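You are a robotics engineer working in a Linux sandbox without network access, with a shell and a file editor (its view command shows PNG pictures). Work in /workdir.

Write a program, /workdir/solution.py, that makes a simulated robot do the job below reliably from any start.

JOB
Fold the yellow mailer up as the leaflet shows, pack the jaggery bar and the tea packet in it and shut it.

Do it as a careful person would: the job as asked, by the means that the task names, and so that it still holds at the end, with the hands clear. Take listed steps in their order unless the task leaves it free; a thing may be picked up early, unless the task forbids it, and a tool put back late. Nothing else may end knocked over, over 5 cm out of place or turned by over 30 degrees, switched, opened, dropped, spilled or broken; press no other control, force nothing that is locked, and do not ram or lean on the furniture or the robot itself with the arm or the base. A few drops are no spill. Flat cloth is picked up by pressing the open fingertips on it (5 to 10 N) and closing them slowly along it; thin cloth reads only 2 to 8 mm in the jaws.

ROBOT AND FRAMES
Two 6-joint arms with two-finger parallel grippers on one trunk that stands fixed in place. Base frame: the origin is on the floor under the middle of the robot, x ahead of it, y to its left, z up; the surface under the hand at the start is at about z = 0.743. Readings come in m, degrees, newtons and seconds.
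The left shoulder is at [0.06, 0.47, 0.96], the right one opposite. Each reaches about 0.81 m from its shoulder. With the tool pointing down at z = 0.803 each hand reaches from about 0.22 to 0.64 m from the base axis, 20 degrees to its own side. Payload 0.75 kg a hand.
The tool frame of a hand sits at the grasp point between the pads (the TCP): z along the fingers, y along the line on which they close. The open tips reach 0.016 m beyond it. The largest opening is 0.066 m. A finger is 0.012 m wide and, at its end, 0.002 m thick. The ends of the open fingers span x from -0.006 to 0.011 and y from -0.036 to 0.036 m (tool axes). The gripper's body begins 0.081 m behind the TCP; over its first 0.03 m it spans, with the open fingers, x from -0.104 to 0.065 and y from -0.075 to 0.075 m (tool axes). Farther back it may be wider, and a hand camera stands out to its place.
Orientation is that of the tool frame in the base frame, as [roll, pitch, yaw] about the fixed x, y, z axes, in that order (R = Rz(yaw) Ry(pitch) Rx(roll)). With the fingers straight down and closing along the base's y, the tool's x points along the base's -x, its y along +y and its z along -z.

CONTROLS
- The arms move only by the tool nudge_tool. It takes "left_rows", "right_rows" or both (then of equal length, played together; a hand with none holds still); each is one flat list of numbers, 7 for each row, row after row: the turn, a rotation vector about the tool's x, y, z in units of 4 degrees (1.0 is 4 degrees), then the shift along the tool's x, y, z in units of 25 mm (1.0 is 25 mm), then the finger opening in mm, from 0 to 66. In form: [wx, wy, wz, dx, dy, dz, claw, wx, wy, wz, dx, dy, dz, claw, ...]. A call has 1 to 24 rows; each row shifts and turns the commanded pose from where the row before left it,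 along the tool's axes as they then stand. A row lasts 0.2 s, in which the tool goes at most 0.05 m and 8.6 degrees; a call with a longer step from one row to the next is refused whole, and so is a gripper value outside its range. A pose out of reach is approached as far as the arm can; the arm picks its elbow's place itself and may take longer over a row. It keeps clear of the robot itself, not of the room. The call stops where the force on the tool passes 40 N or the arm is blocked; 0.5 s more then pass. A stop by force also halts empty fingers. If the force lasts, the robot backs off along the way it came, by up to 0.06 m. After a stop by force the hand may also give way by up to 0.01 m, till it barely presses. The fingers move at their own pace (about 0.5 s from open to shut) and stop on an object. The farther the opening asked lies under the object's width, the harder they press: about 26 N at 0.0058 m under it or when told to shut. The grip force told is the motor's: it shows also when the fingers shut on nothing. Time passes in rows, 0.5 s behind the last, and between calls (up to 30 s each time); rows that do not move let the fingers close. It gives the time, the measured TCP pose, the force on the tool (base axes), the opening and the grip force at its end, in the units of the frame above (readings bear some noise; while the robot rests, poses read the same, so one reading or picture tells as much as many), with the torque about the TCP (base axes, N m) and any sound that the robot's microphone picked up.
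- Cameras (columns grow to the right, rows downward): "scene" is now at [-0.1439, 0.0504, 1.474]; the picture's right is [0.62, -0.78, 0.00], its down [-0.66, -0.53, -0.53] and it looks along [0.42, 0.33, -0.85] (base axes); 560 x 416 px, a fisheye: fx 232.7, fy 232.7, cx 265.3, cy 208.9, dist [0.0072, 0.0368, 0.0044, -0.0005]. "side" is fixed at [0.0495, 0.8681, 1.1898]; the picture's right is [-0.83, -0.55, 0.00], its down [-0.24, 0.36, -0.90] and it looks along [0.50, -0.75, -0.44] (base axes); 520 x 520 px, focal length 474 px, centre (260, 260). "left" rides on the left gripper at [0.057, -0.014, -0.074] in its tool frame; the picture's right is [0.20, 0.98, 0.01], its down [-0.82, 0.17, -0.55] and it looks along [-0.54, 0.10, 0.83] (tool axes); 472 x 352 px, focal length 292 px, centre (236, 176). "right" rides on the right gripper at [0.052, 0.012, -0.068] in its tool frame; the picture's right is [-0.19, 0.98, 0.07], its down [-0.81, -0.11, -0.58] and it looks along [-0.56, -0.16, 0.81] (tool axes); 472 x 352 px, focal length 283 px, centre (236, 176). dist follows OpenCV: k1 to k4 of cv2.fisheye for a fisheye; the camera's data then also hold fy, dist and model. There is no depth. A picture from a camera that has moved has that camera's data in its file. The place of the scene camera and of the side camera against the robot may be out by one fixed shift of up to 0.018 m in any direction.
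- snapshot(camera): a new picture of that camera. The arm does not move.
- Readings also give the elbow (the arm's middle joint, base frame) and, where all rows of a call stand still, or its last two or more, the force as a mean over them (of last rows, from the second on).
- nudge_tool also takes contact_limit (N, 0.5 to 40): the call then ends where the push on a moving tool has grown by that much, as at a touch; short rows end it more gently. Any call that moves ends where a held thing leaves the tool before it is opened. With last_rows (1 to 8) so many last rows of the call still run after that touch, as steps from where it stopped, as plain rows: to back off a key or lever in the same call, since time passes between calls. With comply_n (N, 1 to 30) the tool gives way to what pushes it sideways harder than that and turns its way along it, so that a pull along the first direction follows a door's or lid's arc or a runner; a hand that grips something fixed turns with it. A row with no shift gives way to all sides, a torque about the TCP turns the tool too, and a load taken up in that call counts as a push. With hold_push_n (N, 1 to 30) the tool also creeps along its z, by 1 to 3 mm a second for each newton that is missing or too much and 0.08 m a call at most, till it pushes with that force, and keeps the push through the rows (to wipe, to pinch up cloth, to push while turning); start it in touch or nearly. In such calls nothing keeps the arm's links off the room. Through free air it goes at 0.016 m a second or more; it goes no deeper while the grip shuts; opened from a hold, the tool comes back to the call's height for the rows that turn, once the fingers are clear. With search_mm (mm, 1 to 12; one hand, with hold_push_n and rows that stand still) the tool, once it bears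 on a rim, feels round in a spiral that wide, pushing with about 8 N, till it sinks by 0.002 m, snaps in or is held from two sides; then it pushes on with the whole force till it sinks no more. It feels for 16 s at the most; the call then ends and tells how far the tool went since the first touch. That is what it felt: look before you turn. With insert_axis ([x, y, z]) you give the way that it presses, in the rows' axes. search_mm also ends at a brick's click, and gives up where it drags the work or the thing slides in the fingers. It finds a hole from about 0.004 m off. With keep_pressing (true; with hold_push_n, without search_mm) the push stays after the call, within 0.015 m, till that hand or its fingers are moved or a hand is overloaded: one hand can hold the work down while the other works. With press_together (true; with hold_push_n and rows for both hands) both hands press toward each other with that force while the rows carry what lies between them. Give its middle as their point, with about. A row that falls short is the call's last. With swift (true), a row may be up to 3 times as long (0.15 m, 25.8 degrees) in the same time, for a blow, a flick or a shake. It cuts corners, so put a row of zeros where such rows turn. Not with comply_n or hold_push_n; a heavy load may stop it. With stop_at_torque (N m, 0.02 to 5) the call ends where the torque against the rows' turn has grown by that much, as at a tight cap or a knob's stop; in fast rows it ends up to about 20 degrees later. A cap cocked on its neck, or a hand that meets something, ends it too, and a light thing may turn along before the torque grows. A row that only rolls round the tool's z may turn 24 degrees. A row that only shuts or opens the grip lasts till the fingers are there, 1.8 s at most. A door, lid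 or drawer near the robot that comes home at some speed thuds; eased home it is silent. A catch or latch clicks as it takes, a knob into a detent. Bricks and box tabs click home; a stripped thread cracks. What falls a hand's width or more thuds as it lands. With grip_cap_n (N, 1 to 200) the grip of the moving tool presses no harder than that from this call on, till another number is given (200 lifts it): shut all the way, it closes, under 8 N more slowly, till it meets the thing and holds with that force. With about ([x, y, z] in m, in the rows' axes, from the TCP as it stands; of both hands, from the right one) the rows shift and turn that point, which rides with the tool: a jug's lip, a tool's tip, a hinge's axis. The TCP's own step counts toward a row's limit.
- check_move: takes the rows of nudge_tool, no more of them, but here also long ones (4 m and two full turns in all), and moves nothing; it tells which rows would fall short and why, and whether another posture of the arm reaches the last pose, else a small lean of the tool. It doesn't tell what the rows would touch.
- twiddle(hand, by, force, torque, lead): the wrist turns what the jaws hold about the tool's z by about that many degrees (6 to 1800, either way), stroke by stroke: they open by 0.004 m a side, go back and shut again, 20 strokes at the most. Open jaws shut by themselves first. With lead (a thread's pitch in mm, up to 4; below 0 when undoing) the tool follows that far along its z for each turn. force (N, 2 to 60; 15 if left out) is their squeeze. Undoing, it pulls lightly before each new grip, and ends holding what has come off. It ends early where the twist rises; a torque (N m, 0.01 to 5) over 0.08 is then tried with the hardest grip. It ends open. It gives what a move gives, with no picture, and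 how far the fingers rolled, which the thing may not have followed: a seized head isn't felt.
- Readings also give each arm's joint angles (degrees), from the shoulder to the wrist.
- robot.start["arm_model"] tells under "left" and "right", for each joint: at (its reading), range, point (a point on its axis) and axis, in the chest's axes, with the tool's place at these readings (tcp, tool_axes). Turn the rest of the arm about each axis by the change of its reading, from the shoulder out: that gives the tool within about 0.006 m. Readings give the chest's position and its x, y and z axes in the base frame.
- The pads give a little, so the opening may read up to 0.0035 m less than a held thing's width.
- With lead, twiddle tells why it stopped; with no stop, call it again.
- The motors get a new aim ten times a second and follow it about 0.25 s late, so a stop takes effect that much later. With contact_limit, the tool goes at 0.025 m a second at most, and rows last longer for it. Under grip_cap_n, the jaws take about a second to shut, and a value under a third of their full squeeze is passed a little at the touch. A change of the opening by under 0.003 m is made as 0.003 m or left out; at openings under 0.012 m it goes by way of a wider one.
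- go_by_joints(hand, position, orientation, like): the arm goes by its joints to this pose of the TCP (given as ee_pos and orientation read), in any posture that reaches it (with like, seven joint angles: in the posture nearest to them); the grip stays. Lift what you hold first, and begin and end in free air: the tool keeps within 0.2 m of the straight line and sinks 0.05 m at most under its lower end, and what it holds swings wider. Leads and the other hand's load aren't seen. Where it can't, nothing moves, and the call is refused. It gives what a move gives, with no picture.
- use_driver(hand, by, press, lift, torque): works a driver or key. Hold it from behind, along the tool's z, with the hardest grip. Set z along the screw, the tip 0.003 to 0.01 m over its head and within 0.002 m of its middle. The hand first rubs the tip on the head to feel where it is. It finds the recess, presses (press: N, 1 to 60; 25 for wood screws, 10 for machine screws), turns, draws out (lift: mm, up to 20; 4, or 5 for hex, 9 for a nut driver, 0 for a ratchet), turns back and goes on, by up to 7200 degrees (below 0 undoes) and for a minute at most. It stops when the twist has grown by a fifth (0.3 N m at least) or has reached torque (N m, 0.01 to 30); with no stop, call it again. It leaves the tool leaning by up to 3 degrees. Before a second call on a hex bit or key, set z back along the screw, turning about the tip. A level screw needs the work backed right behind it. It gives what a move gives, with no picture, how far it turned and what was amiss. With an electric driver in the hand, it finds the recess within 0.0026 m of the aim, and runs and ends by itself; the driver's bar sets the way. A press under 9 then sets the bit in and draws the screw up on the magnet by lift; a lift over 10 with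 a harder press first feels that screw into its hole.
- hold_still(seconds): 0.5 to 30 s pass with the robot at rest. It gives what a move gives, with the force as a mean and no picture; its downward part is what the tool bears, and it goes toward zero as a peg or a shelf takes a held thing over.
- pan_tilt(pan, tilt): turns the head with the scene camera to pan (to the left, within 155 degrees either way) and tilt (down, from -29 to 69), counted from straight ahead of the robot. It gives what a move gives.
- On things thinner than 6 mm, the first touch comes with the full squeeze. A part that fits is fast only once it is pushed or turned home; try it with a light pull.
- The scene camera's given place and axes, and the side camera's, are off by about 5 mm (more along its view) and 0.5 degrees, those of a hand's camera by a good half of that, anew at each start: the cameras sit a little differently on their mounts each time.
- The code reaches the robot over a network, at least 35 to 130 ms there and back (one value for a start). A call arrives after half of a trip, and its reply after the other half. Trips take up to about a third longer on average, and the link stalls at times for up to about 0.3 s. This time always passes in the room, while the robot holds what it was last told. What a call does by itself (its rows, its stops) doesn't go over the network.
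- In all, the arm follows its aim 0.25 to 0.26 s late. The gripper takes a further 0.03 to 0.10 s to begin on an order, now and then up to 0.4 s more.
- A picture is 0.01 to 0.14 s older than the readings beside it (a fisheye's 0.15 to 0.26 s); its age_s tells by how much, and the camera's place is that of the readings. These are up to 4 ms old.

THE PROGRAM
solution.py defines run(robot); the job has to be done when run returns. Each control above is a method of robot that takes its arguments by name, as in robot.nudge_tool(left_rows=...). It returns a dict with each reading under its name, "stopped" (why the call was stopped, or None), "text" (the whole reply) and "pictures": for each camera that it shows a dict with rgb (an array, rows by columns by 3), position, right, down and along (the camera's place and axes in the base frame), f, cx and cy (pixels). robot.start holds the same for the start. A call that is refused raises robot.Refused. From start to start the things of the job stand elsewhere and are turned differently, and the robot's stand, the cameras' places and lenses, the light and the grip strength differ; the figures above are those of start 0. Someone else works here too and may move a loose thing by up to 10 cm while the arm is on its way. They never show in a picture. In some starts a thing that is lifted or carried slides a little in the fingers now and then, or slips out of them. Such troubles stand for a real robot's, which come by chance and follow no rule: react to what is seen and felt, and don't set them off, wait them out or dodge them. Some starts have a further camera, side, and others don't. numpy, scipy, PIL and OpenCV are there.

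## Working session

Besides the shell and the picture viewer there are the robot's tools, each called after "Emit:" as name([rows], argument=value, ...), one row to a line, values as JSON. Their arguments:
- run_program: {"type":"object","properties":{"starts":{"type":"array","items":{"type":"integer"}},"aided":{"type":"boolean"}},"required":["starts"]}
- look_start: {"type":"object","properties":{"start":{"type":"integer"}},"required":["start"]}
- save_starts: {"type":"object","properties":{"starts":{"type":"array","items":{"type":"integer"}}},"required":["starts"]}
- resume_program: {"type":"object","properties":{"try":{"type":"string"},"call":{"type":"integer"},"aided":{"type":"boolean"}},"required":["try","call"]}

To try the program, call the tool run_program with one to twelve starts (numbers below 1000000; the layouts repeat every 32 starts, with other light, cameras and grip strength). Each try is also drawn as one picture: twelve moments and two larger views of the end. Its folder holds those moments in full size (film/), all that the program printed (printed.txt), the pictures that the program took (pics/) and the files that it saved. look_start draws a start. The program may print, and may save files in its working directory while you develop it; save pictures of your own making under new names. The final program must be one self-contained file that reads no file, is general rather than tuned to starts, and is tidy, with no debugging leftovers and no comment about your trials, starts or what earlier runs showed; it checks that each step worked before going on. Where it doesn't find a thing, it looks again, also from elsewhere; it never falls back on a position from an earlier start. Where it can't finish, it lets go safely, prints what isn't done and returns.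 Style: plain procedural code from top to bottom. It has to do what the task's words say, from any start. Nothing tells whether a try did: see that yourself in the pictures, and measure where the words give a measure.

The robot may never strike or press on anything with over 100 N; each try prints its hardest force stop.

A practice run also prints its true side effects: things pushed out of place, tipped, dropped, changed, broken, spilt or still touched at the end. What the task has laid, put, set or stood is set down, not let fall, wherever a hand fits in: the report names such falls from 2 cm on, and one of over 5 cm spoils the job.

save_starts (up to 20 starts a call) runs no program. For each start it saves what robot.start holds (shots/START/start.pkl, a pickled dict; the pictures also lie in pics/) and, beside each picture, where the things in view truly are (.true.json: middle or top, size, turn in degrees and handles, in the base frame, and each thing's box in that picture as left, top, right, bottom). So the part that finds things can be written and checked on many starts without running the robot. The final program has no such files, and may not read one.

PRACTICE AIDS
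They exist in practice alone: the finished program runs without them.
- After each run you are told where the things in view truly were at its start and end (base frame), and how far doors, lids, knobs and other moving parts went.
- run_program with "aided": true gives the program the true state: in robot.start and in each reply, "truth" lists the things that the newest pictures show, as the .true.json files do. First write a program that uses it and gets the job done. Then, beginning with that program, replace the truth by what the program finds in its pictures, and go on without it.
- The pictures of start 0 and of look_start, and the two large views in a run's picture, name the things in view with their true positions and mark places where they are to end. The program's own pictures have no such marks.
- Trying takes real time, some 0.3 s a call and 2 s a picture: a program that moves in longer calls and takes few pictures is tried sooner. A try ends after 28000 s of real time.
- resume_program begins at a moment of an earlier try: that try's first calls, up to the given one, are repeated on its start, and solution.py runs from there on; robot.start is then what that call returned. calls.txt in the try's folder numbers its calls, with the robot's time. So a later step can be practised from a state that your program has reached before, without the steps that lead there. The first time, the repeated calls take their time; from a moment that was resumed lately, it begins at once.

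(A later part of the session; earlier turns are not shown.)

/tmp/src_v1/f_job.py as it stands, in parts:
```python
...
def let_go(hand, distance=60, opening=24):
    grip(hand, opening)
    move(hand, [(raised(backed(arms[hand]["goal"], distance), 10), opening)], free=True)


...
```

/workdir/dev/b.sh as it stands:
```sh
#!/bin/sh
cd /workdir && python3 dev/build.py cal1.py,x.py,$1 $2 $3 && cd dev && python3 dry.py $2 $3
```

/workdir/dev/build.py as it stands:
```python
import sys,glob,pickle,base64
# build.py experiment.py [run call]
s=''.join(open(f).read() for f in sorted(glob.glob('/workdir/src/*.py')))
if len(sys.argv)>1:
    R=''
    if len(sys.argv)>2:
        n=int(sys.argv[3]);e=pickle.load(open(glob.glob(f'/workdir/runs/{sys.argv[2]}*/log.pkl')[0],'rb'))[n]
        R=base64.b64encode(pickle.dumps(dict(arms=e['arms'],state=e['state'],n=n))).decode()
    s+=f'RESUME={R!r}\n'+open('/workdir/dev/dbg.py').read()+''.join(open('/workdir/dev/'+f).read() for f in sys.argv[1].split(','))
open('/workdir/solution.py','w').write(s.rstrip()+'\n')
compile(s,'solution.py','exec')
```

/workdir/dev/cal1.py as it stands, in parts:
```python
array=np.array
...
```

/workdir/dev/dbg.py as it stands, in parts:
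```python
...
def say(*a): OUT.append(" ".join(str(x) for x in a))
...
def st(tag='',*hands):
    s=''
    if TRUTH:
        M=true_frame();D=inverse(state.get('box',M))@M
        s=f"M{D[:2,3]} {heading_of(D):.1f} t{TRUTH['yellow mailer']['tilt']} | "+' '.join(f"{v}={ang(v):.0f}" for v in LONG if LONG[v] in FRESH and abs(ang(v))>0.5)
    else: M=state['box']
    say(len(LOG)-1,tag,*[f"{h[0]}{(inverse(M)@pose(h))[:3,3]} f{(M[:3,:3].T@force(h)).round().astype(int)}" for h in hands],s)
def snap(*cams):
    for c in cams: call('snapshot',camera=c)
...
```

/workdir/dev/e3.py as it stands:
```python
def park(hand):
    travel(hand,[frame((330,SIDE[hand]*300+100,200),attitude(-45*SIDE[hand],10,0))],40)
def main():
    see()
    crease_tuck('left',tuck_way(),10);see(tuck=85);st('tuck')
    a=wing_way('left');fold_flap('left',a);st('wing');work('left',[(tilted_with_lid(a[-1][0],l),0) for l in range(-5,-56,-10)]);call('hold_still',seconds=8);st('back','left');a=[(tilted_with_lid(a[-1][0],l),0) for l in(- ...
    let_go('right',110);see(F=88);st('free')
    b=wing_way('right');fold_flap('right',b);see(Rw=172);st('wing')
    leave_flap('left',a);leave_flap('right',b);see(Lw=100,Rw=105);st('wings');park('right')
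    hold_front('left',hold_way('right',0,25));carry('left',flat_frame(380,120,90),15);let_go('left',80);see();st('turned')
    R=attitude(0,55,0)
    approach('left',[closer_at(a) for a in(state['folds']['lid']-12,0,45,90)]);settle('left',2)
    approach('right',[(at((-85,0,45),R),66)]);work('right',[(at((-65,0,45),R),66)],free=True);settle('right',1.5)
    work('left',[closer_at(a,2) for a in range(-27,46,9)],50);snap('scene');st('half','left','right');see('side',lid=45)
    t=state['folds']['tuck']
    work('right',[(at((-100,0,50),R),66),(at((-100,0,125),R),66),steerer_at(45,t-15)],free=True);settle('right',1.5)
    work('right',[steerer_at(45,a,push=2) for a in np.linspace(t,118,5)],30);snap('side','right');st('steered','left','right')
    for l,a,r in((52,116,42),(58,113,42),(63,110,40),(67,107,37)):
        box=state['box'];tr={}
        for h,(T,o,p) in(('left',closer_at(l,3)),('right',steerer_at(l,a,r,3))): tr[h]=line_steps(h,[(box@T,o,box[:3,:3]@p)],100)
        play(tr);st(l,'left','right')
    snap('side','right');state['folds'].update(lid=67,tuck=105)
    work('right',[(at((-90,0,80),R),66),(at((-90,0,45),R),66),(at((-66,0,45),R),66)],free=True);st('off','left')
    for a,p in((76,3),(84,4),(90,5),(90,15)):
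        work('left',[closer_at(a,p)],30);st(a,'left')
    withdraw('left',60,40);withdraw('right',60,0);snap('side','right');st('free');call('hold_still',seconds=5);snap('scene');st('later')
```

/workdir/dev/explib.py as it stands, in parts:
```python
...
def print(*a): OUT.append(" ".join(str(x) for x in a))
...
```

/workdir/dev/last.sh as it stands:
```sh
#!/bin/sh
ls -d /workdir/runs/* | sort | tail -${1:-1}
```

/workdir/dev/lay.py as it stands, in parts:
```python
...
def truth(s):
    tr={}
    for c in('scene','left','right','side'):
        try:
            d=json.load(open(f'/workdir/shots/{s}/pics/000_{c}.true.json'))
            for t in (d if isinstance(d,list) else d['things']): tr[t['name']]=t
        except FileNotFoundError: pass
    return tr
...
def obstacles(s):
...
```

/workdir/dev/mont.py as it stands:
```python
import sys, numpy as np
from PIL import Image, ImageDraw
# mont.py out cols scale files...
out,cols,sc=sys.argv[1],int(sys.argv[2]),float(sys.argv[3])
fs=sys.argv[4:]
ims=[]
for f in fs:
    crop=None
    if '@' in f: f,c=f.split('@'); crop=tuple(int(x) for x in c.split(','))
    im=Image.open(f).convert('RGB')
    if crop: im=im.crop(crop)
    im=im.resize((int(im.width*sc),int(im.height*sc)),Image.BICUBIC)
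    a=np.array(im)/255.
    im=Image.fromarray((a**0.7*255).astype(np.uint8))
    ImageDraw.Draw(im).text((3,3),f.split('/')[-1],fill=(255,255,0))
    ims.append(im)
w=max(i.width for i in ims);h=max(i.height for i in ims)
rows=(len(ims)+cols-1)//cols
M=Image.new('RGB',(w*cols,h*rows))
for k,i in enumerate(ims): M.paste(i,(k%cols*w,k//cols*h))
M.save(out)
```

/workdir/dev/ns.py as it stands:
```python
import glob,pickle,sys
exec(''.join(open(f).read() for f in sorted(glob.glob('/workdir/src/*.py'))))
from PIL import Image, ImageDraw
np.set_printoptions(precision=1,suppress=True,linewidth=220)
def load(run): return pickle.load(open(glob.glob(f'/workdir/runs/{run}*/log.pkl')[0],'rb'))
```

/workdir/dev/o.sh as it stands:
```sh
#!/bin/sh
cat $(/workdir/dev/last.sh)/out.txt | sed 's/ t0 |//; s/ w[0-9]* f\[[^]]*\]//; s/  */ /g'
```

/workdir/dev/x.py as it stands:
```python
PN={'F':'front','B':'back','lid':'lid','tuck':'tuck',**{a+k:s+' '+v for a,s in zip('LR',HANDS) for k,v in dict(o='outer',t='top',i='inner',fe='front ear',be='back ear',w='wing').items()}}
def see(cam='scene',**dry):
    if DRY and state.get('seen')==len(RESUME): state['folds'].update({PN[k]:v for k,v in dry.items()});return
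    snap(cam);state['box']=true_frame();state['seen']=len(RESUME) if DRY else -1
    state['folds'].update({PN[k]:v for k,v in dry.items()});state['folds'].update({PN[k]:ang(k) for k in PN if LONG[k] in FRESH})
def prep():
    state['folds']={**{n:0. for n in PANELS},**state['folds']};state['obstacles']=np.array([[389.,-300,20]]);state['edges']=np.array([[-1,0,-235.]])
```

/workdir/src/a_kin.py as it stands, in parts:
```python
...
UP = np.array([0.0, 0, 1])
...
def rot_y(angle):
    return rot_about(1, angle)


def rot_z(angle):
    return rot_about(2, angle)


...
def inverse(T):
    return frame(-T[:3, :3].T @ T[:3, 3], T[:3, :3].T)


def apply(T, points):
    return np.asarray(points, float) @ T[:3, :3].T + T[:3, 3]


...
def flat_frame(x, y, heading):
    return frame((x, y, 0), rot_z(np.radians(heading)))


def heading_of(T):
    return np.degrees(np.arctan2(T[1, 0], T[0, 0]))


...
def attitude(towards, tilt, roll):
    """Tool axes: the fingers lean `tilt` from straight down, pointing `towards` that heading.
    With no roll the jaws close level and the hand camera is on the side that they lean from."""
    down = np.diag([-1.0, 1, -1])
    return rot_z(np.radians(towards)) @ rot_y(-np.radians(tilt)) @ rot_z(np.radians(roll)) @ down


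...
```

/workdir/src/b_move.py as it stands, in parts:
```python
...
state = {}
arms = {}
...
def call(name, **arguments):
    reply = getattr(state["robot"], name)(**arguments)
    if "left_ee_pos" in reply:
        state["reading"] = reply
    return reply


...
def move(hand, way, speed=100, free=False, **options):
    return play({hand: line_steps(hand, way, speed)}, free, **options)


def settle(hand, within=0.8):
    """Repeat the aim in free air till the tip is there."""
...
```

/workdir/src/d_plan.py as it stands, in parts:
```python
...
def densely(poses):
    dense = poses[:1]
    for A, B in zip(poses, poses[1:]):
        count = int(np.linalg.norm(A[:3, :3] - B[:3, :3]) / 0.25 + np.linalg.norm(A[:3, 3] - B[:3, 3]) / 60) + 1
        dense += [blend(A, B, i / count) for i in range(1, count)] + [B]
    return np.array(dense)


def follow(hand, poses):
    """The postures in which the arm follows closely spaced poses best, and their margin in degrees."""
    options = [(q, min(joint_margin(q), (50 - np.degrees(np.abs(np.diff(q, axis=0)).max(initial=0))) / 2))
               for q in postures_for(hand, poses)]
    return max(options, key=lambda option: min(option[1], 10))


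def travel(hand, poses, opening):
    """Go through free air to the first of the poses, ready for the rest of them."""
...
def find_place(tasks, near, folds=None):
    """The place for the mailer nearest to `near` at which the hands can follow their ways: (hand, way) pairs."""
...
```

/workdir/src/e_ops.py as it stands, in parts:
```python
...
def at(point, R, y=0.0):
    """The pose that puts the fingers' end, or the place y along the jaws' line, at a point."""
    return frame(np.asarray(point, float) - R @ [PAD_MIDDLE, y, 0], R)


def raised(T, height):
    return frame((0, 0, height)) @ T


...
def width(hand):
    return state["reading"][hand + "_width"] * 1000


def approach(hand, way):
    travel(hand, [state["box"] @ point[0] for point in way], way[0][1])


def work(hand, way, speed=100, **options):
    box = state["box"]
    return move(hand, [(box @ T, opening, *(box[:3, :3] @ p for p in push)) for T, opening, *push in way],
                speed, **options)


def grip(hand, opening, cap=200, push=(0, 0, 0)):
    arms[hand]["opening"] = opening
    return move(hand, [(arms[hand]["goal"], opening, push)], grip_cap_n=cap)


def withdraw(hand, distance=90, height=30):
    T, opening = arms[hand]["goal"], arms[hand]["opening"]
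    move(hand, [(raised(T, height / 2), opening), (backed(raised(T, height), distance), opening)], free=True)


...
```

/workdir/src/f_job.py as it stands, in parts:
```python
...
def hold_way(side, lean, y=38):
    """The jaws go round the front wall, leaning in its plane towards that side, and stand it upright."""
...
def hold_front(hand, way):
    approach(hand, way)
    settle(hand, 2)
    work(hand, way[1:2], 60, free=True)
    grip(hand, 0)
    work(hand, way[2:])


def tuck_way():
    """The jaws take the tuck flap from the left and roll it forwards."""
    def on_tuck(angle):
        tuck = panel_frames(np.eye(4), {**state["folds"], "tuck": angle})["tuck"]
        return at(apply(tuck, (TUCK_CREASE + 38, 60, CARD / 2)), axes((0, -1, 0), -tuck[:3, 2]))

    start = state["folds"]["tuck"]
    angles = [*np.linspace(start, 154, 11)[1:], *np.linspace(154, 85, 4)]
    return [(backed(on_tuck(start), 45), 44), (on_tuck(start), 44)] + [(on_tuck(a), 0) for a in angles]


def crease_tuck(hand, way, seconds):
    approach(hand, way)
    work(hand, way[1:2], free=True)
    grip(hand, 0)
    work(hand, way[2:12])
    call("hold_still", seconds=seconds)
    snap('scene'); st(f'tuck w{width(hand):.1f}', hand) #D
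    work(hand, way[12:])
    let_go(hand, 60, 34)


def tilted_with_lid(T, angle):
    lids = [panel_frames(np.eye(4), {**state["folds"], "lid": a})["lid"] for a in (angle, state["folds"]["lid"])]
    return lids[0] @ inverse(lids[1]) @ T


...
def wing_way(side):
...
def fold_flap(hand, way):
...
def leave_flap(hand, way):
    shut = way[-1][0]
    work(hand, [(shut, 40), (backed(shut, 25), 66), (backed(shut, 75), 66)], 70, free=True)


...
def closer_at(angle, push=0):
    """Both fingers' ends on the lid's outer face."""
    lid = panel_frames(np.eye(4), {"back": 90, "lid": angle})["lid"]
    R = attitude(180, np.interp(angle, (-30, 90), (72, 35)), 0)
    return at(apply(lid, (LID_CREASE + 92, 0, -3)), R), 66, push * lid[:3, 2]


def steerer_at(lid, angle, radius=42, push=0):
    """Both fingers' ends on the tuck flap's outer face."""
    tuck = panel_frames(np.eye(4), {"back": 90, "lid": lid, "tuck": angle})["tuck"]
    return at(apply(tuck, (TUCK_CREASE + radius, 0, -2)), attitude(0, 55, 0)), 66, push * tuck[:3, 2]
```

Emit:
resume_program(try="050_start1", call=258, aided=true)

```text
start 1: the program ran to its end; ended at 620 s after 77 calls; force stops 0; side effects: none; picture: runs/051_start1/film.png
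truly, at the start (base frame, m): yellow mailer middle [0.332, -0.007, 0.744], turned -81.0 degrees; jaggery bar middle [0.347, -0.326, 0.756], turned -119.0 degrees; yellow mailer inside top [0.336, -0.007, 0.745], turned -81.0 degrees; tea packet middle [0.431, -0.342, 0.757], turned 80.0 degrees; yellow mailer back wall middle [0.423, 0.007, 0.744], turned to -0.0 degrees (shut 90.0, open 0.0); parcel tray middle [0.389, -0.334, 0.749], turned -100.0 degrees; yellow mailer left outer wall middle [0.313, 0.117, 0.744], turned to -0.0 degrees (shut 90.0, open 0.0); yellow mailer left back ear middle [0.404, 0.121, 0.744], turned to 0.0 degrees (shut 90.0, open 0.0); yellow mailer right inner wall middle [0.362, -0.202, 0.744], turned to 0.0 degrees (shut 90.0, open 0.0); yellow mailer front wall middle [0.242, -0.021, 0.744], turned to 0.0 degrees (shut 90.0, open 0.0); yellow mailer left wall top middle [0.308, 0.153, 0.744], turned to 0.0 degrees (shut 90.0, open 0.0); yellow mailer right wall top middle [0.357, -0.167, 0.744], turned to 0.0 degrees (shut 90.0, open 0.0); yellow mailer left front ear middle [0.226, 0.094, 0.744], turned to -0.0 degrees (shut 90.0, open 0.0); yellow mailer lid middle [0.512, 0.02, 0.744], turned to -0.0 degrees (shut 90.0, open 0.0); yellow mailer right back ear middle [0.439, -0.109, 0.744], turned to 0.0 degrees (shut 90.0, open 0.0); yellow mailer right outer wall middle [0.351, -0.132, 0.744], turned to -0.0 degrees (shut 90.0, open 0.0)
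truly, at the end (base frame, m): yellow mailer middle [0.377, 0.034, 0.744], turned 1.0 degrees; jaggery bar middle [0.347, -0.326, 0.756], turned -119.0 degrees; yellow mailer inside top [0.377, 0.038, 0.745], turned 1.0 degrees; tea packet middle [0.431, -0.342, 0.757], turned 80.0 degrees; yellow mailer tuck flap middle [0.376, 0.105, 0.927], turned to 89.6 degrees (shut 90.0, open 0.0); yellow mailer front wall middle [0.378, -0.024, 0.776], turned to 90.6 degrees (shut 90.0, open 0.0); yellow mailer lid middle [0.376, 0.112, 0.863], turned to -21.2 degrees (shut 90.0, open 0.0); yellow mailer right wall top middle [0.467, 0.036, 0.809], turned to 79.6 degrees (shut 90.0, open 0.0); yellow mailer back wall middle [0.376, 0.093, 0.776], turned to 90.9 degrees (shut 90.0, open 0.0); yellow mailer left wall top middle [0.287, 0.033, 0.809], turned to 79.7 degrees (shut 90.0, open 0.0); yellow mailer right inner wall middle [0.464, 0.036, 0.778], turned to 99.7 degrees (shut 90.0, open 0.0); yellow mailer right front ear middle [0.468, 0.004, 0.775], turned to 89.5 degrees (shut 90.0, open 0.0); yellow mailer left inner wall middle [0.291, 0.033, 0.778], turned to 99.6 degrees (shut 90.0, open 0.0); yellow mailer right lid wing middle [0.455, 0.091, 0.871], turned to 97.7 degrees (shut 90.0, open 0.0); yellow mailer right outer wall middle [0.471, 0.036, 0.777], turned to 89.7 degrees (shut 90.0, open 0.0); yellow mailer left outer wall middle [0.284, 0.033, 0.777], turned to 89.7 degrees (shut 90.0, open 0.0)
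truly, parts that move: yellow mailer back wall turns from 90 (shut) to 0 (open) degrees: -0 at the start, -0 to 91.2 on the way, 90.9 at the end; yellow mailer left outer wall turns from 90 (shut) to 0 (open) degrees: -0 at the start, -0 to 89.7 on the way, 89.7 at the end; yellow mailer left back ear turns from 90 (shut) to 0 (open) degrees: 0 at the start, 0 to 0 on the way, 0 at the end; yellow mailer right inner wall turns from 90 (shut) to 0 (open) degrees: 0 at the start, 0 to 99.7 on the way, 99.7 at the end; yellow mailer front wall turns from 90 (shut) to 0 (open) degrees: 0 at the start, 0 to 90.7 on the way, 90.6 at the end; yellow mailer left wall top turns from 90 (shut) to 0 (open) degrees: 0 at the start, 0 to 79.7 on the way, 79.7 at the end; yellow mailer right wall top turns from 90 (shut) to 0 (open) degrees: 0 at the start, 0 to 79.6 on the way, 79.6 at the end; yellow mailer left front ear turns from 90 (shut) to 0 (open) degrees: -0 at the start, -0 to -0 on the way, -0 at the end
```

```bash
cd /workdir; dev/o.sh | sed -E 's/ [LR](o|t|i|fe|be)=[0-9]*//g'; R=$(dev/last.sh); python3 dev/mont.py /tmp/m.png 4 0.8 $(ls $R/pics/*side.png | tail -4) $(ls $R/pics/*right.png | tail -3) $(ls $R/pics/*scene.png | tail -1)
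```

```text
266 tuck w2.1 l[ 33.8 61. 143.1] f[-5 -1 3] M[ 4.1 -2.6] -0.9 F=90 B=90 lid=3 tuck=149 Lw=-21
270 tuck M[0. 0.] 0.0 F=90 B=90 lid=1 tuck=84 Lw=-7
274 ploughed l[ 50.5 55.2 115.9] f[-5 3 2] M[-0.7 -1.3] -1.3 F=91 B=89 lid=-2 tuck=84 Lw=135
276 flap shut w6.0 l[ 57.6 52.7 116.8] f[-3 2 1] M[-0.7 -0.9] -0.6 F=90 B=89 tuck=84 Lw=172
276 wing M[-0.7 -0.9] -0.6 F=90 B=89 tuck=84 Lw=172
278 back l[101.2 52.7 97.8] f[-7 1 3] M[-0.5 -0.7] -0.5 F=90 B=87 lid=-50 tuck=84 Lw=172
283 free M[0. 0.] 0.0 F=90 B=89 lid=-26 tuck=84 Lw=172
287 ploughed r[ 72.1 -53.7 117.3] f[-5 -7 2] M[ 2.3 -2.8] 1.8 t1 | B=89 lid=-26 tuck=84 Lw=172 Rw=139
289 flap shut w8.1 r[ 81.8 -50.9 114.4] f[-6 -9 4] M[ 2.1 -0.3] -0.2 t1 | B=89 lid=-25 tuck=84 Lw=172 Rw=172
290 wing M[0. 0.] -0.0 t1 | B=89 lid=-25 tuck=84 Lw=172 Rw=172
293 wings M[0. 0.] 0.0 B=89 lid=-24 tuck=84 Lw=88 Rw=98
305 turned M[0. 0.] 0.0 F=90 B=90 lid=-24 tuck=84 Lw=88 Rw=98
312 half l[-20.8 -0.7 140.2] f[5 4 4] r[-81. -1.6 45.8] f[-7 2 1] M[16.9 0.5] 0.3 t55 | F=91 B=91 lid=-32 tuck=98 Lw=88 Rw=98
318 steered l[ -2.7 0.3 136.4] f[6 3 2] r[-16.4 -0.6 113.5] f[-6 3 2] M[-19. 0.4] -0.4 t43 | F=91 B=91 lid=-26 tuck=115 Lw=88 Rw=98
319 52 l[ 3.2 0.6 129.3] f[-3 -3 -2] r[-21.4 1.8 100.5] f[ 1 -1 2] M[-17.6 1. ] -0.2 t40 | F=91 B=91 lid=-18 tuck=115 Lw=88 Rw=98
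320 58 l[ 10.7 1.5 121.2] f[3 4 2] r[-14.1 2.3 90.3] f[1 0 2] M[-29.2 1.1] -0.2 t36 | F=91 B=91 lid=-20 Lw=88 Rw=98
321 63 l[ 22.5 1.1 112.4] f[3 3 1] r[-2.9 3. 83.3] f[2 0 2] M[-44.4 0.4] -0.2 t29 | F=91 B=91 lid=-19 Lw=88 Rw=98
322 67 l[ 84.5 -0.2 107.3] f[4 4 2] r[60.3 1.1 78.5] f[ 0 -1 2] M[-109.6 1.5] 0.4 F=91 B=91 lid=-22 tuck=90 Lw=88 Rw=98
325 off l[ 79.7 0.1 106.1] f[3 4 1] M[-105. 1.5] -0.4 F=91 B=91 lid=-22 tuck=90 Lw=88 Rw=98
326 76 l[75.5 0.8 92.6] f[4 3 1] M[-104.8 1.9] -0.1 F=91 B=91 lid=-22 tuck=90 Lw=88 Rw=98
327 84 l[73.3 1.8 78. ] f[3 3 1] M[-104.8 1.9] 0.0 F=91 B=91 lid=-21 tuck=90 Lw=88 Rw=98
328 90 l[74. 0.7 67.4] f[3 2 1] M[-104.8 1.9] 0.0 F=91 B=91 lid=-21 tuck=90 Lw=88 Rw=98
329 90 l[76.4 3. 56.7] f[2 2 2] M[-104.8 1.9] 0.0 F=91 B=91 lid=-22 tuck=90 Lw=88 Rw=98
333 free M[-104.6 2.5] 0.4 F=91 B=91 lid=-21 tuck=90 Lw=88 Rw=98
335 later M[-104.6 2.5] 0.4 F=91 B=91 lid=-21 tuck=90 Rw=98
```

View /tmp/m.png

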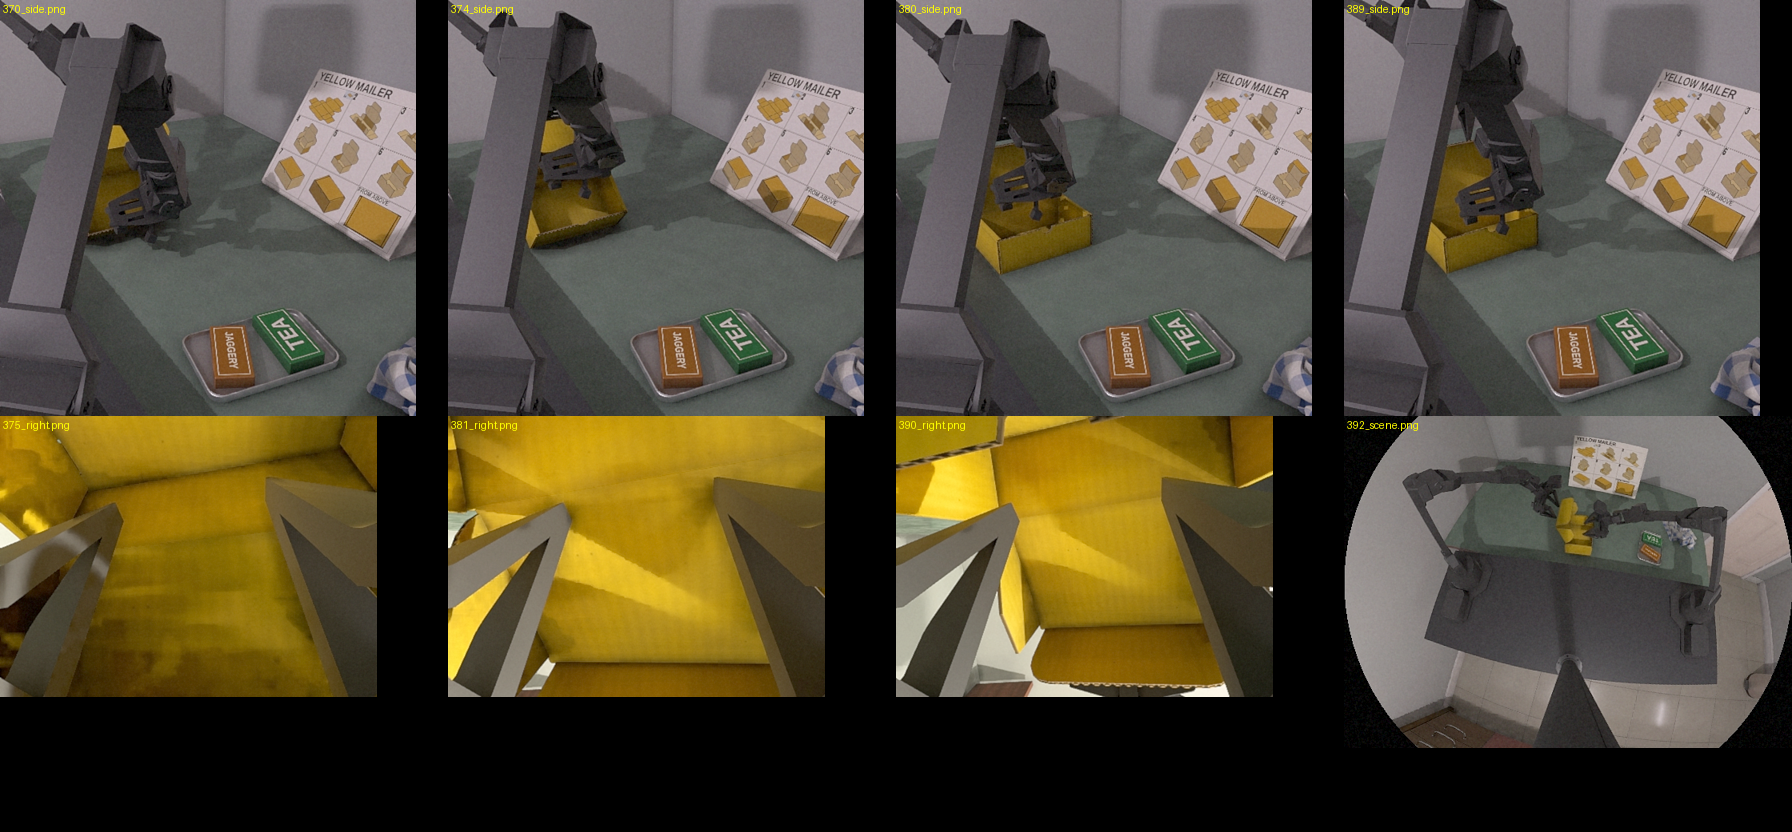

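```bash
cd /workdir
cat >> src/f_job.py <<'E'


def stow_way(height, lean, flip):
    """Down into the mailer, tipped forwards so that the hand passes under the tuck flap and clears the lid."""
    R = rot_y(np.radians(-10)) @ rot_z(flip * np.pi / 2) @ attitude(0, lean, 0)
    return [(at(point, R), 0) for point in ((-60, 0, 120), (-15, 0, 100), (-12, 0, 60), (14, 0, height + 14), (17, 0, height))]
E
python3 - <<'E'
s=open('dev/e3.py').read()
i=s.index("    see()\n");j=s.index("    R=attitude(0,55,0)")
s=s[:i]+'''    see();park('left');level=3
    for n in('jaggery bar','tea packet'):
        t=TRUTH[n];P=flat_frame(*np.array(t['centre'][:2])*1000,t['yaw']);h=t['size'][2]*1000;top=t['centre'][2]*1000-742.5+h/2;say(t)
        opts=[]
        for lean in(0,15,-15):
          for f in(1,-1):
            for a in(0,180):
                G=P@at((0,0,top-11),attitude(a,lean,0));w=stow_way(level+h-11+4.5,lean,f)
                opts.append((min(follow('right',densely([G,raised(G,110)]+[state['box']@p[0] for p in w]))[1],8)-abs(lean)/10,G,w))
        m,G,w=max(opts,key=lambda o:o[0]);say(m)
        travel('right',[raised(G,60),G],66);snap('right');settle('right',1.5);move('right',[(G,66)],60,free=True);grip('right',0,5);w0=width('right')
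        move('right',[(raised(G,110),0)]);work('right',w[:3],free=True);settle('right',2);work('right',w[3:],40);st(f'in {w0:.1f} {width("right"):.1f}','right');snap('side')
        o=width('right')+8;grip('right',o);work('right',[(p[0],o) for p in w[-2::-1]],60,free=True);snap('scene');st('out');say(apply(inverse(state['box']),np.array(TRUTH[n]['centre'])*1000-[0,0,742.5]));see();level+=h
'''+s[j:]
s=s.replace("approach('right',[(at((-85,0,45),R),66)]);work('right',[(at((-65,0,45),R),66)],free=True);settle('right',1.5)","approach('right',[(at((-80,0,90),R),66)]);work('right',[(at((-48,0,76),R),66)],free=True);settle('right',1.5);work('right',[(at((-48,0,69),R),66,-14*UP)],20)")
s=s.replace("    t=state['folds']['tuck']\n    work('right',[(at((-100,0,50),R),66),(at((-100,0,125),R),66),steerer_at(45,t-15)],free=True);","    t=state['folds']['tuck']\n    if state['folds']['lid']<35: return\n    work('right',[(at((-48,0,73),R),66),(at((-100,0,76),R),66),(at((-100,0,135),R),66),steerer_at(45,t-15)],free=True);st('around');")
open('dev/e3.py','w').write(s)
E
dev/b.sh e3.py 051 304 | grep -v '^carry\|grip\|^fold\|^crease'
```

```text
run:926 main:968 work:595 move:306 line_steps:286 Trouble("a pose is out of the right arm's reach")
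dry time 10
```

```bash
cd /workdir/dev; cat > /tmp/t.py <<'E'
from lay import *
import time
L=load('051');e=L[305];arms.update(e['arms']);state.update(e['state'])
state['folds'].update(lid=-24)
cl=[('left',[closer_at(a) for a in(-36,0,45,90)]),('right',[(at((-100,0,135),attitude(0,55,0)),66),steerer_at(45,80),steerer_at(67,107)])]
for s in range(32):
    state['obstacles']=obstacles(s);tr=truth(s);o=[]
    for n in('jaggery bar','tea packet'):
        t=tr[n];P=flat_frame(*np.array(t['centre'][:2])*1000,t['yaw'])
        o.append(''.join('+' if max(follow('right',densely([G,raised(G,90)]))[1] for G in[P@at((0,0,12),attitude(a,l,0)) for a in(0,180)])>3 else '.' for l in range(-40,41,10)))
    if s in(0,8,9,10,19,28):
      for l in(0,-20,20):
        r=[]
        for f in(1,-1):
            B=find_place([('right',stow_way(16,l,f))]+cl,flat_frame(360,100,80));r.append((round(state['room']),f,*B[:2,3].astype(int).tolist(),round(heading_of(B))))
        o.append((l,max(r)))
    print(s,*o,(np.array([tr[n]['size'] for n in('jaggery bar','tea packet')]).ravel()*1000).round().astype(int))
E
python3 - < /tmp/t.py
```

```text
0 +++...+++ +++++++++ (0, (2, 1, 360, 60, 120)) (-20, (10, 1, 360, 80, 100)) (20, (10, -1, 360, 80, 100)) [106  53  19 112  55  21]
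1 +++++++++ +++++++++ [102  51  19 110  54  20]
2 +++++++++ +++++++++ [102  51  19  99  49  19]
3 +++++++++ +++++++++ [ 96  48  20 110  54  21]
4 +++++++++ +++++++++ [103  52  19 113  56  20]
5 +++++++++ +++++++++ [ 94  47  20 106  52  21]
6 +++++++++ +++++++++ [100  50  21 109  54  20]
7 +++++++++ +++++++++ [101  50  19 101  50  20]
8 +++++++++ +++++++++ (0, (2, 1, 360, 60, 120)) (-20, (10, 1, 360, 80, 110)) (20, (10, -1, 360, 80, 110)) [102  51  20 102  51  19]
9 ++++.++++ +++++++++ (0, (3, 1, 360, 60, 110)) (-20, (11, 1, 360, 80, 100)) (20, (10, -1, 360, 80, 100)) [104  52  20  98  48  20]
10 +++++++++ +++++++++ (0, (11, 1, 360, 40, 80)) (-20, (10, 1, 360, 60, 80)) (20, (10, -1, 360, 60, 80)) [108  54  20 104  52  21]
11 +++++++.+ +++++++++ [106  53  19 105  52  18]
12 +++++++++ +++++++++ [ 98  49  20 102  51  21]
13 +++++++++ +++++++.+ [ 99  49  22 101  50  20]
14 +++++++++ +++++++++ [105  53  19 101  50  21]
15 +++++++++ +++++++++ [99 50 19 98 49 22]
16 +++++++++ +++++++++ [102  51  20 109  54  21]
17 +++++++++ +++++++++ [ 93  46  19 111  55  20]
18 +++++++++ +++++++++ [100  50  21 109  54  21]
19 +++++++++ +++++++++ (0, (11, 1, 360, 40, 80)) (-20, (10, 1, 360, 60, 80)) (20, (10, -1, 360, 60, 80)) [96 48 21 98 49 19]
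20 +++++++++ +++++++++ [105  53  19 106  52  19]
21 +++++++++ +++++++++ [ 93  47  20 100  49  20]
22 +++++++++ +++++++++ [ 96  48  19 100  50  21]
23 +++++++++ +++++++++ [ 97  48  19 109  54  19]
24 +++++++++ +++++++++ [ 94  47  19 102  51  20]
25 +++++++++ +++++++++ [105  53  22 112  55  20]
26 +++++++++ +++++++++ [103  52  19 113  56  19]
27 ...+++++. +++++++++ [ 98  49  19 102  51  20]
28 ++...++++ +++++++++ (0, (11, 1, 360, 40, 80)) (-20, (11, -1, 360, 40, 50)) (20, (11, 1, 360, 40, 50)) [108  54  19 107  53  21]
29 +++++++++ +++++++++ [101  51  19  97  48  21]
30 +++++++++ +++++++++ [101  51  21  98  49  20]
31 +++++++++ +++++++++ [ 96  48  20 104  51  19]
```

```bash
cd /workdir; sed -i "s/    see();park('left');level=3/    see();hold_front('left',hold_way('right',0,25));carry('left',flat_frame(360,50,90));let_go('left',80);park('left');see();level=3/; s/for lean in(0,15,-15)/for lean in(0,20,-20)/" dev/e3.py; dev/b.sh e3.py 051 304 | grep -v '^carry\|grip\|^fold\|^crease'
```

```text
hold_front:742/work:595 l fp:front -1; fm:front -1
work:595 l fp:lid -1; fm:lid -1; fp:tuck -1; fm:tuck -1; cam:lid -1; cam:tuck -1; rail:tuck 1
work:595 r fp:tuck -1; fm:tuck -1
 r fp:tuck -1; fm:tuck -1
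 l fp:lid -1; fm:lid -1
withdraw:606 l fp:lid -1; fm:lid -1
dry time 89
```

Emit:
resume_program(try="051_start1", call=304, aided=true)

```text
start 1: the program ran to its end; ended at 681 s after 72 calls; force stops 0; side effects: none; picture: runs/052_start1/film.png
truly, at the start (base frame, m): yellow mailer middle [0.332, -0.007, 0.744], turned -81.0 degrees; jaggery bar middle [0.347, -0.326, 0.756], turned -119.0 degrees; yellow mailer inside top [0.336, -0.007, 0.745], turned -81.0 degrees; tea packet middle [0.431, -0.342, 0.757], turned 80.0 degrees; yellow mailer back wall middle [0.423, 0.007, 0.744], turned to -0.0 degrees (shut 90.0, open 0.0); parcel tray middle [0.389, -0.334, 0.749], turned -100.0 degrees; yellow mailer left outer wall middle [0.313, 0.117, 0.744], turned to -0.0 degrees (shut 90.0, open 0.0); yellow mailer left back ear middle [0.404, 0.121, 0.744], turned to 0.0 degrees (shut 90.0, open 0.0); yellow mailer right inner wall middle [0.362, -0.202, 0.744], turned to 0.0 degrees (shut 90.0, open 0.0); yellow mailer front wall middle [0.242, -0.021, 0.744], turned to 0.0 degrees (shut 90.0, open 0.0); yellow mailer left wall top middle [0.308, 0.153, 0.744], turned to 0.0 degrees (shut 90.0, open 0.0); yellow mailer right wall top middle [0.357, -0.167, 0.744], turned to 0.0 degrees (shut 90.0, open 0.0); yellow mailer left front ear middle [0.226, 0.094, 0.744], turned to -0.0 degrees (shut 90.0, open 0.0); yellow mailer lid middle [0.512, 0.02, 0.744], turned to -0.0 degrees (shut 90.0, open 0.0); yellow mailer right back ear middle [0.439, -0.109, 0.744], turned to 0.0 degrees (shut 90.0, open 0.0); yellow mailer right outer wall middle [0.351, -0.132, 0.744], turned to -0.0 degrees (shut 90.0, open 0.0)
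truly, at the end (base frame, m): yellow mailer middle [0.362, 0.059, 0.744], turned 0.0 degrees; tea packet middle [0.362, 0.076, 0.774], turned -179.0 degrees; yellow mailer tuck flap middle [0.362, 0.006, 0.82], turned to 103.6 degrees (shut 90.0, open 0.0); yellow mailer front wall middle [0.362, 0.0, 0.776], turned to 89.3 degrees (shut 90.0, open 0.0); yellow mailer lid middle [0.362, 0.063, 0.829], turned to 68.5 degrees (shut 90.0, open 0.0); yellow mailer left lid wing middle [0.28, 0.053, 0.806], turned to 89.1 degrees (shut 90.0, open 0.0); yellow mailer left wall top middle [0.272, 0.058, 0.809], turned to 79.7 degrees (shut 90.0, open 0.0); yellow mailer back wall middle [0.361, 0.118, 0.776], turned to 91.1 degrees (shut 90.0, open 0.0); yellow mailer left inner wall middle [0.275, 0.058, 0.778], turned to 99.6 degrees (shut 90.0, open 0.0); yellow mailer left outer wall middle [0.268, 0.058, 0.777], turned to 89.7 degrees (shut 90.0, open 0.0); yellow mailer right outer wall middle [0.455, 0.06, 0.777], turned to 89.7 degrees (shut 90.0, open 0.0); parcel tray middle [0.389, -0.334, 0.749], turned -100.0 degrees
truly, parts that move: yellow mailer back wall turns from 90 (shut) to 0 (open) degrees: -0 at the start, -0 to 91.2 on the way, 91.1 at the end; yellow mailer left outer wall turns from 90 (shut) to 0 (open) degrees: -0 at the start, -0 to 89.7 on the way, 89.7 at the end; yellow mailer left back ear turns from 90 (shut) to 0 (open) degrees: 0 at the start, 0 to 0 on the way, 0 at the end; yellow mailer right inner wall turns from 90 (shut) to 0 (open) degrees: 0 at the start, 0 to 99.7 on the way, 99.7 at the end; yellow mailer front wall turns from 90 (shut) to 0 (open) degrees: 0 at the start, 0 to 91.2 on the way, 89.3 at the end; yellow mailer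 left wall top turns from 90 (shut) to 0 (open) degrees: 0 at the start, 0 to 79.7 on the way, 79.7 at the end; yellow mailer right wall top turns from 90 (shut) to 0 (open) degrees: 0 at the start, 0 to 79.6 on the way, 79.6 at the end; yellow mailer left front ear turns from 90 (shut) to 0 (open) degrees: -0 at the start, -0 to -0 on the way, -0 at the end
```

```bash
cd /workdir; dev/o.sh | sed -E 's/ [LR](o|t|i|fe|be)=[0-9]*//g'; R=$(dev/last.sh); python3 dev/mont.py /tmp/m.png 4 0.8 $(ls $R/pics/*side.png | tail -5) $(ls $R/pics/*right.png | tail -2) $(ls $R/pics/*scene.png | tail -1)
```

```text
{'name': 'jaggery bar', 'centre': [0.347, -0.326, 0.756], 'size': [0.102, 0.051, 0.019], 'yaw': -119.0, 'tilt': 0, 'foot_top_z': [0.747, 0.765]}
7.16916071015482
326 in 55.5 51.3 r[17.8 2.1 15.7] f[-9 4 0] M[-0. -0.1] -0.0 F=90 B=90 lid=-24 tuck=84 Lw=88 Rw=98
330 out M[ 2.8 -0.5] 0.4 F=90 B=89 lid=-24 tuck=84 Lw=88 Rw=98
[20. -2.3 12.5]
{'name': 'tea packet', 'centre': [0.431, -0.342, 0.757], 'size': [0.11, 0.054, 0.02], 'yaw': 80.0, 'tilt': 0, 'foot_top_z': [0.747, 0.767]}
7.825236744849649
341 in 53.7 54.3 r[18. 1.9 34.9] f[ 5 -2 4] M[0. 0.] -0.1 F=90 B=89 lid=-24 tuck=84 Lw=88 Rw=98
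345 out M[ 0.2 -0. ] 0.2 F=90 B=89 lid=-24 tuck=84 Lw=88 Rw=98
[16.2 0.1 31.5]
354 half l[ -3.8 0.9 136.2] f[6 4 2] r[-46.8 -1.1 70.4] f[-6 4 18] M[0. 0.] -0.0 F=91 B=91 lid=41 tuck=84 Lw=88 Rw=98
356 around M[-7. 0.7] -0.0 F=90 B=91 lid=38 tuck=84 Lw=88
359 steered l[ -7.1 1.5 135.5] f[6 2 1] r[-38. -3.1 112. ] f[-7 2 3] M[ 2. -0.6] -0.6 F=90 B=91 lid=43 tuck=115 Lw=88 Rw=98
360 52 l[-15.3 1.3 127.9] f[6 3 3] r[-43.3 -0.3 99.9] f[-2 -2 2] M[ 4. -1.] -0.1 F=90 B=91 lid=50 tuck=115 Lw=88 Rw=98
361 58 l[-20.9 1.5 120.4] f[5 3 3] r[-47.1 1.5 90.5] f[-1 0 1] M[ 4. -1.] -0.1 F=90 B=91 lid=56 tuck=115 Lw=88 Rw=98
362 63 l[-25.4 1.3 113. ] f[6 3 2] r[-50.3 1.4 83.2] f[0 0 2] M[ 4. -1.] -0.1 F=90 B=91 lid=62 tuck=112 Lw=88 Rw=98
363 67 l[-28.2 1.2 107.7] f[5 2 3] r[-52.6 1.6 78.7] f[-1 0 2] M[ 4. -1.] -0.1 F=90 B=91 lid=66 tuck=110 Lw=89 Rw=98
366 off l[-28.6 1.4 106.8] f[4 2 3] M[ 4. -1.] -0.1 F=90 B=91 lid=66 tuck=104 Lw=89
367 76 l[-33.2 1.4 92.6] f[4 2 2] M[ 4. -1.] -0.1 F=90 B=91 lid=76 tuck=101 Lw=89
368 84 l[-35.8 1.4 78.4] f[5 4 4] M[ 4. -1.] -0.1 F=90 B=91 lid=85 tuck=94 Lw=89
369 90 l[-36.6 1.2 69. ] f[4 2 4] M[ 4. -1.] -0.1 F=89 B=91 lid=91 tuck=90 Lw=89
370 90 l[-36.7 1.2 68.6] f[ 1 -1 14] M[ 4. -1.] -0.1 F=89 B=91 lid=91 tuck=90 Lw=89
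374 free M[ 4. -0.6] -0.1 F=89 B=91 lid=68 tuck=104 Lw=89
376 later M[ 4. -0.6] -0.1 F=89 B=91 lid=68 tuck=104 Lw=89
```

View /tmp/m.png

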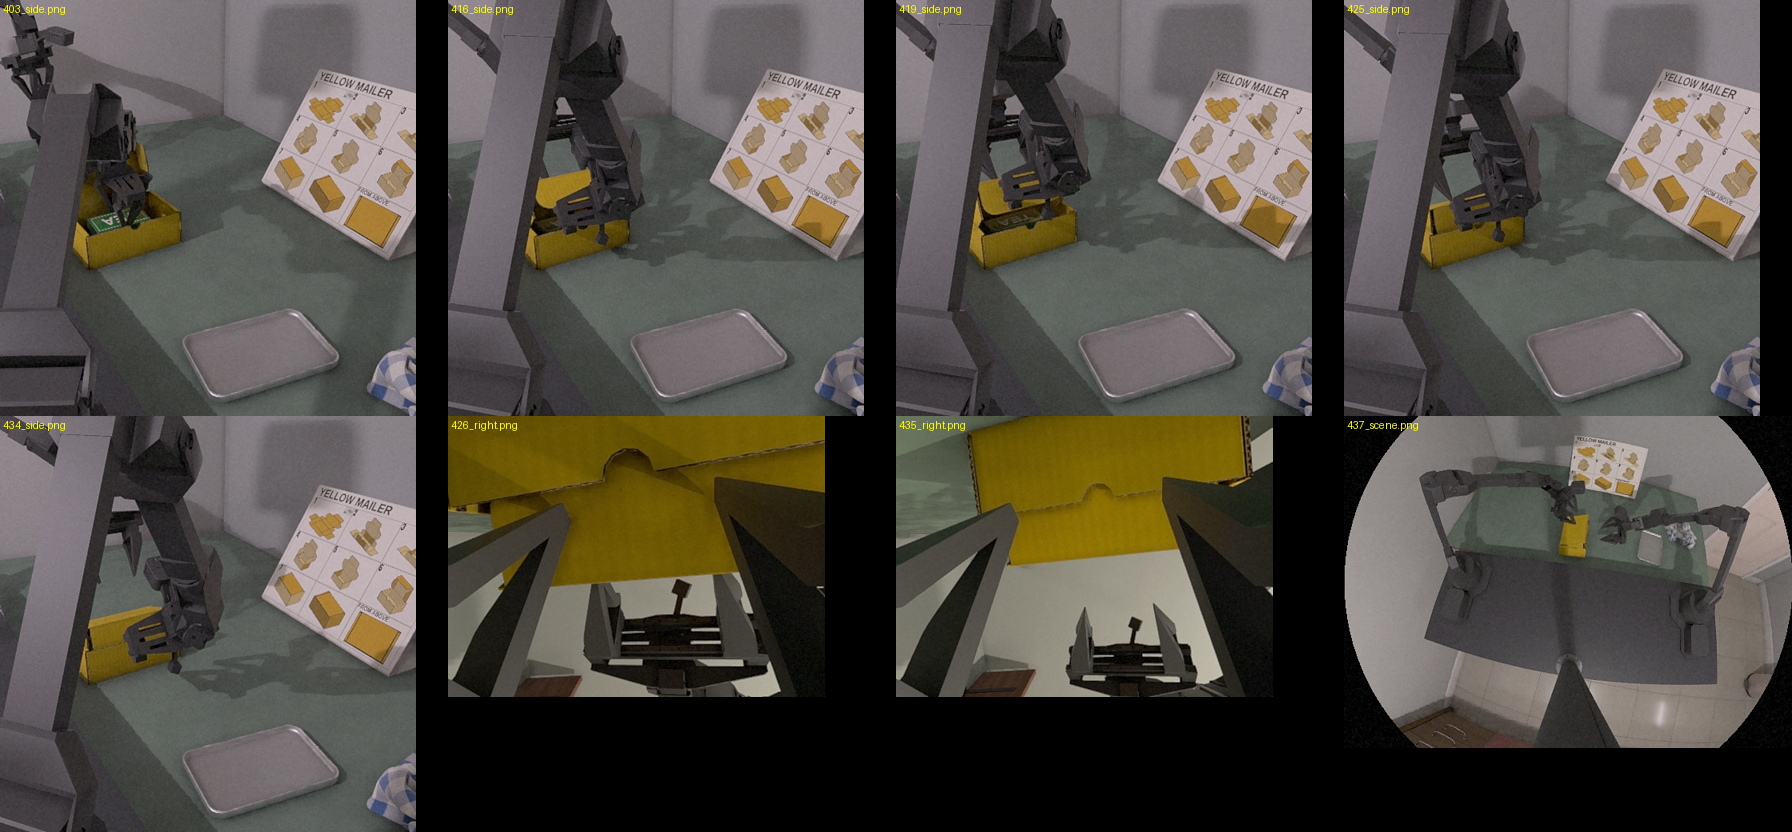

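```bash
cd /workdir
sed -i 's/np.linspace(start, 154, 11)\[1:\], \*np.linspace(154, 85, 4)/np.linspace(start, 126, 11)[1:], *np.linspace(126, 62, 4)/; s/def crease_tuck(hand, way, seconds)/def crease_tuck(hand, way)/' src/f_job.py
python3 - <<'E'
s=open('src/f_job.py').read()
s=s.replace('''    work(hand, way[2:12])
    call("hold_still", seconds=seconds)
''','''    work(hand, way[2:12])
''')
open('src/f_job.py','w').write(s)
s=open('dev/e3.py').read()
s=s.replace("    see();hold_front('left',hold_way('right',0,25))","""    see();crease_tuck('left',tuck_way());see(tuck=62);st('tuck')
    a=wing_way('left');fold_flap('left',a);work('left',[(tilted_with_lid(a[-1][0],l),0) for l in range(-5,-51,-9)]);call('hold_still',seconds=4);a=[(tilted_with_lid(a[-1][0],l),0) for l in(-45,-35,-24)];work('left',a);see(Lw=172,lid=-24)
    let_go('right',110);see(F=88)
    b=wing_way('right');fold_flap('right',b);see(Rw=172)
    leave_flap('left',a);leave_flap('right',b);see(Lw=100,Rw=105);st('wings');park('right')
    hold_front('left',hold_way('right',0,25))""").replace(";say(t)","").replace(";say(m)","").replace("    withdraw('left',60,40)","    call('hold_still',seconds=15);work('left',[closer_at(90),closer_at(86)],10);st('eased');withdraw('left',60,40)").replace("seconds=5","seconds=30")
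open('dev/e3.py','w').write(s)
E
dev/b.sh e3.py 050 258 | tail -2
```

```text
withdraw:606 l fp:lid -1; fm:lid -1
dry time 161
```

Emit:
resume_program(try="050_start1", call=258, aided=true)

```text
start 1: the program ran to its end; ended at 696 s after 109 calls; force stops 0; side effects: none; picture: runs/053_start1/film.png
truly, at the start (base frame, m): yellow mailer middle [0.332, -0.007, 0.744], turned -81.0 degrees; jaggery bar middle [0.347, -0.326, 0.756], turned -119.0 degrees; yellow mailer inside top [0.336, -0.007, 0.745], turned -81.0 degrees; tea packet middle [0.431, -0.342, 0.757], turned 80.0 degrees; yellow mailer back wall middle [0.423, 0.007, 0.744], turned to -0.0 degrees (shut 90.0, open 0.0); parcel tray middle [0.389, -0.334, 0.749], turned -100.0 degrees; yellow mailer left outer wall middle [0.313, 0.117, 0.744], turned to -0.0 degrees (shut 90.0, open 0.0); yellow mailer left back ear middle [0.404, 0.121, 0.744], turned to 0.0 degrees (shut 90.0, open 0.0); yellow mailer right inner wall middle [0.362, -0.202, 0.744], turned to 0.0 degrees (shut 90.0, open 0.0); yellow mailer front wall middle [0.242, -0.021, 0.744], turned to 0.0 degrees (shut 90.0, open 0.0); yellow mailer left wall top middle [0.308, 0.153, 0.744], turned to 0.0 degrees (shut 90.0, open 0.0); yellow mailer right wall top middle [0.357, -0.167, 0.744], turned to 0.0 degrees (shut 90.0, open 0.0); yellow mailer left front ear middle [0.226, 0.094, 0.744], turned to -0.0 degrees (shut 90.0, open 0.0); yellow mailer lid middle [0.512, 0.02, 0.744], turned to -0.0 degrees (shut 90.0, open 0.0); yellow mailer right back ear middle [0.439, -0.109, 0.744], turned to 0.0 degrees (shut 90.0, open 0.0); yellow mailer right outer wall middle [0.351, -0.132, 0.744],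 turned to -0.0 degrees (shut 90.0, open 0.0)
truly, at the end (base frame, m): yellow mailer middle [0.36, 0.058, 0.744], turned 0.0 degrees; yellow mailer front wall middle [0.36, -0.001, 0.776], turned to 89.2 degrees (shut 90.0, open 0.0); yellow mailer tuck flap middle [0.36, 0.002, 0.775], turned to 88.4 degrees (shut 90.0, open 0.0); yellow mailer lid middle [0.36, 0.059, 0.806], turned to 91.2 degrees (shut 90.0, open 0.0); yellow mailer left wall top middle [0.27, 0.059, 0.809], turned to 79.7 degrees (shut 90.0, open 0.0); yellow mailer right wall top middle [0.451, 0.058, 0.809], turned to 79.6 degrees (shut 90.0, open 0.0); yellow mailer right inner wall middle [0.447, 0.058, 0.778], turned to 99.7 degrees (shut 90.0, open 0.0); yellow mailer left inner wall middle [0.274, 0.059, 0.778], turned to 99.6 degrees (shut 90.0, open 0.0); yellow mailer right outer wall middle [0.454, 0.058, 0.777], turned to 89.7 degrees (shut 90.0, open 0.0); yellow mailer left outer wall middle [0.267, 0.059, 0.777], turned to 89.7 degrees (shut 90.0, open 0.0); parcel tray middle [0.389, -0.334, 0.749], turned -100.0 degrees
truly, parts that move: yellow mailer back wall turns from 90 (shut) to 0 (open) degrees: -0 at the start, -0 to 91.2 on the way, 91.2 at the end; yellow mailer left outer wall turns from 90 (shut) to 0 (open) degrees: -0 at the start, -0 to 89.7 on the way, 89.7 at the end; yellow mailer left back ear turns from 90 (shut) to 0 (open) degrees: 0 at the start, 0 to 0 on the way, 0 at the end; yellow mailer right inner wall turns from 90 (shut) to 0 (open) degrees: 0 at the start, 0 to 99.7 on the way, 99.7 at the end; yellow mailer front wall turns from 90 (shut) to 0 (open) degrees: 0 at the start, 0 to 91.2 on the way, 89.2 at the end; yellow mailer left wall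 top turns from 90 (shut) to 0 (open) degrees: 0 at the start, 0 to 79.7 on the way, 79.7 at the end; yellow mailer right wall top turns from 90 (shut) to 0 (open) degrees: 0 at the start, 0 to 79.6 on the way, 79.6 at the end; yellow mailer left front ear turns from 90 (shut) to 0 (open) degrees: -0 at the start, -0 to -0 on the way, -0 at the end
```

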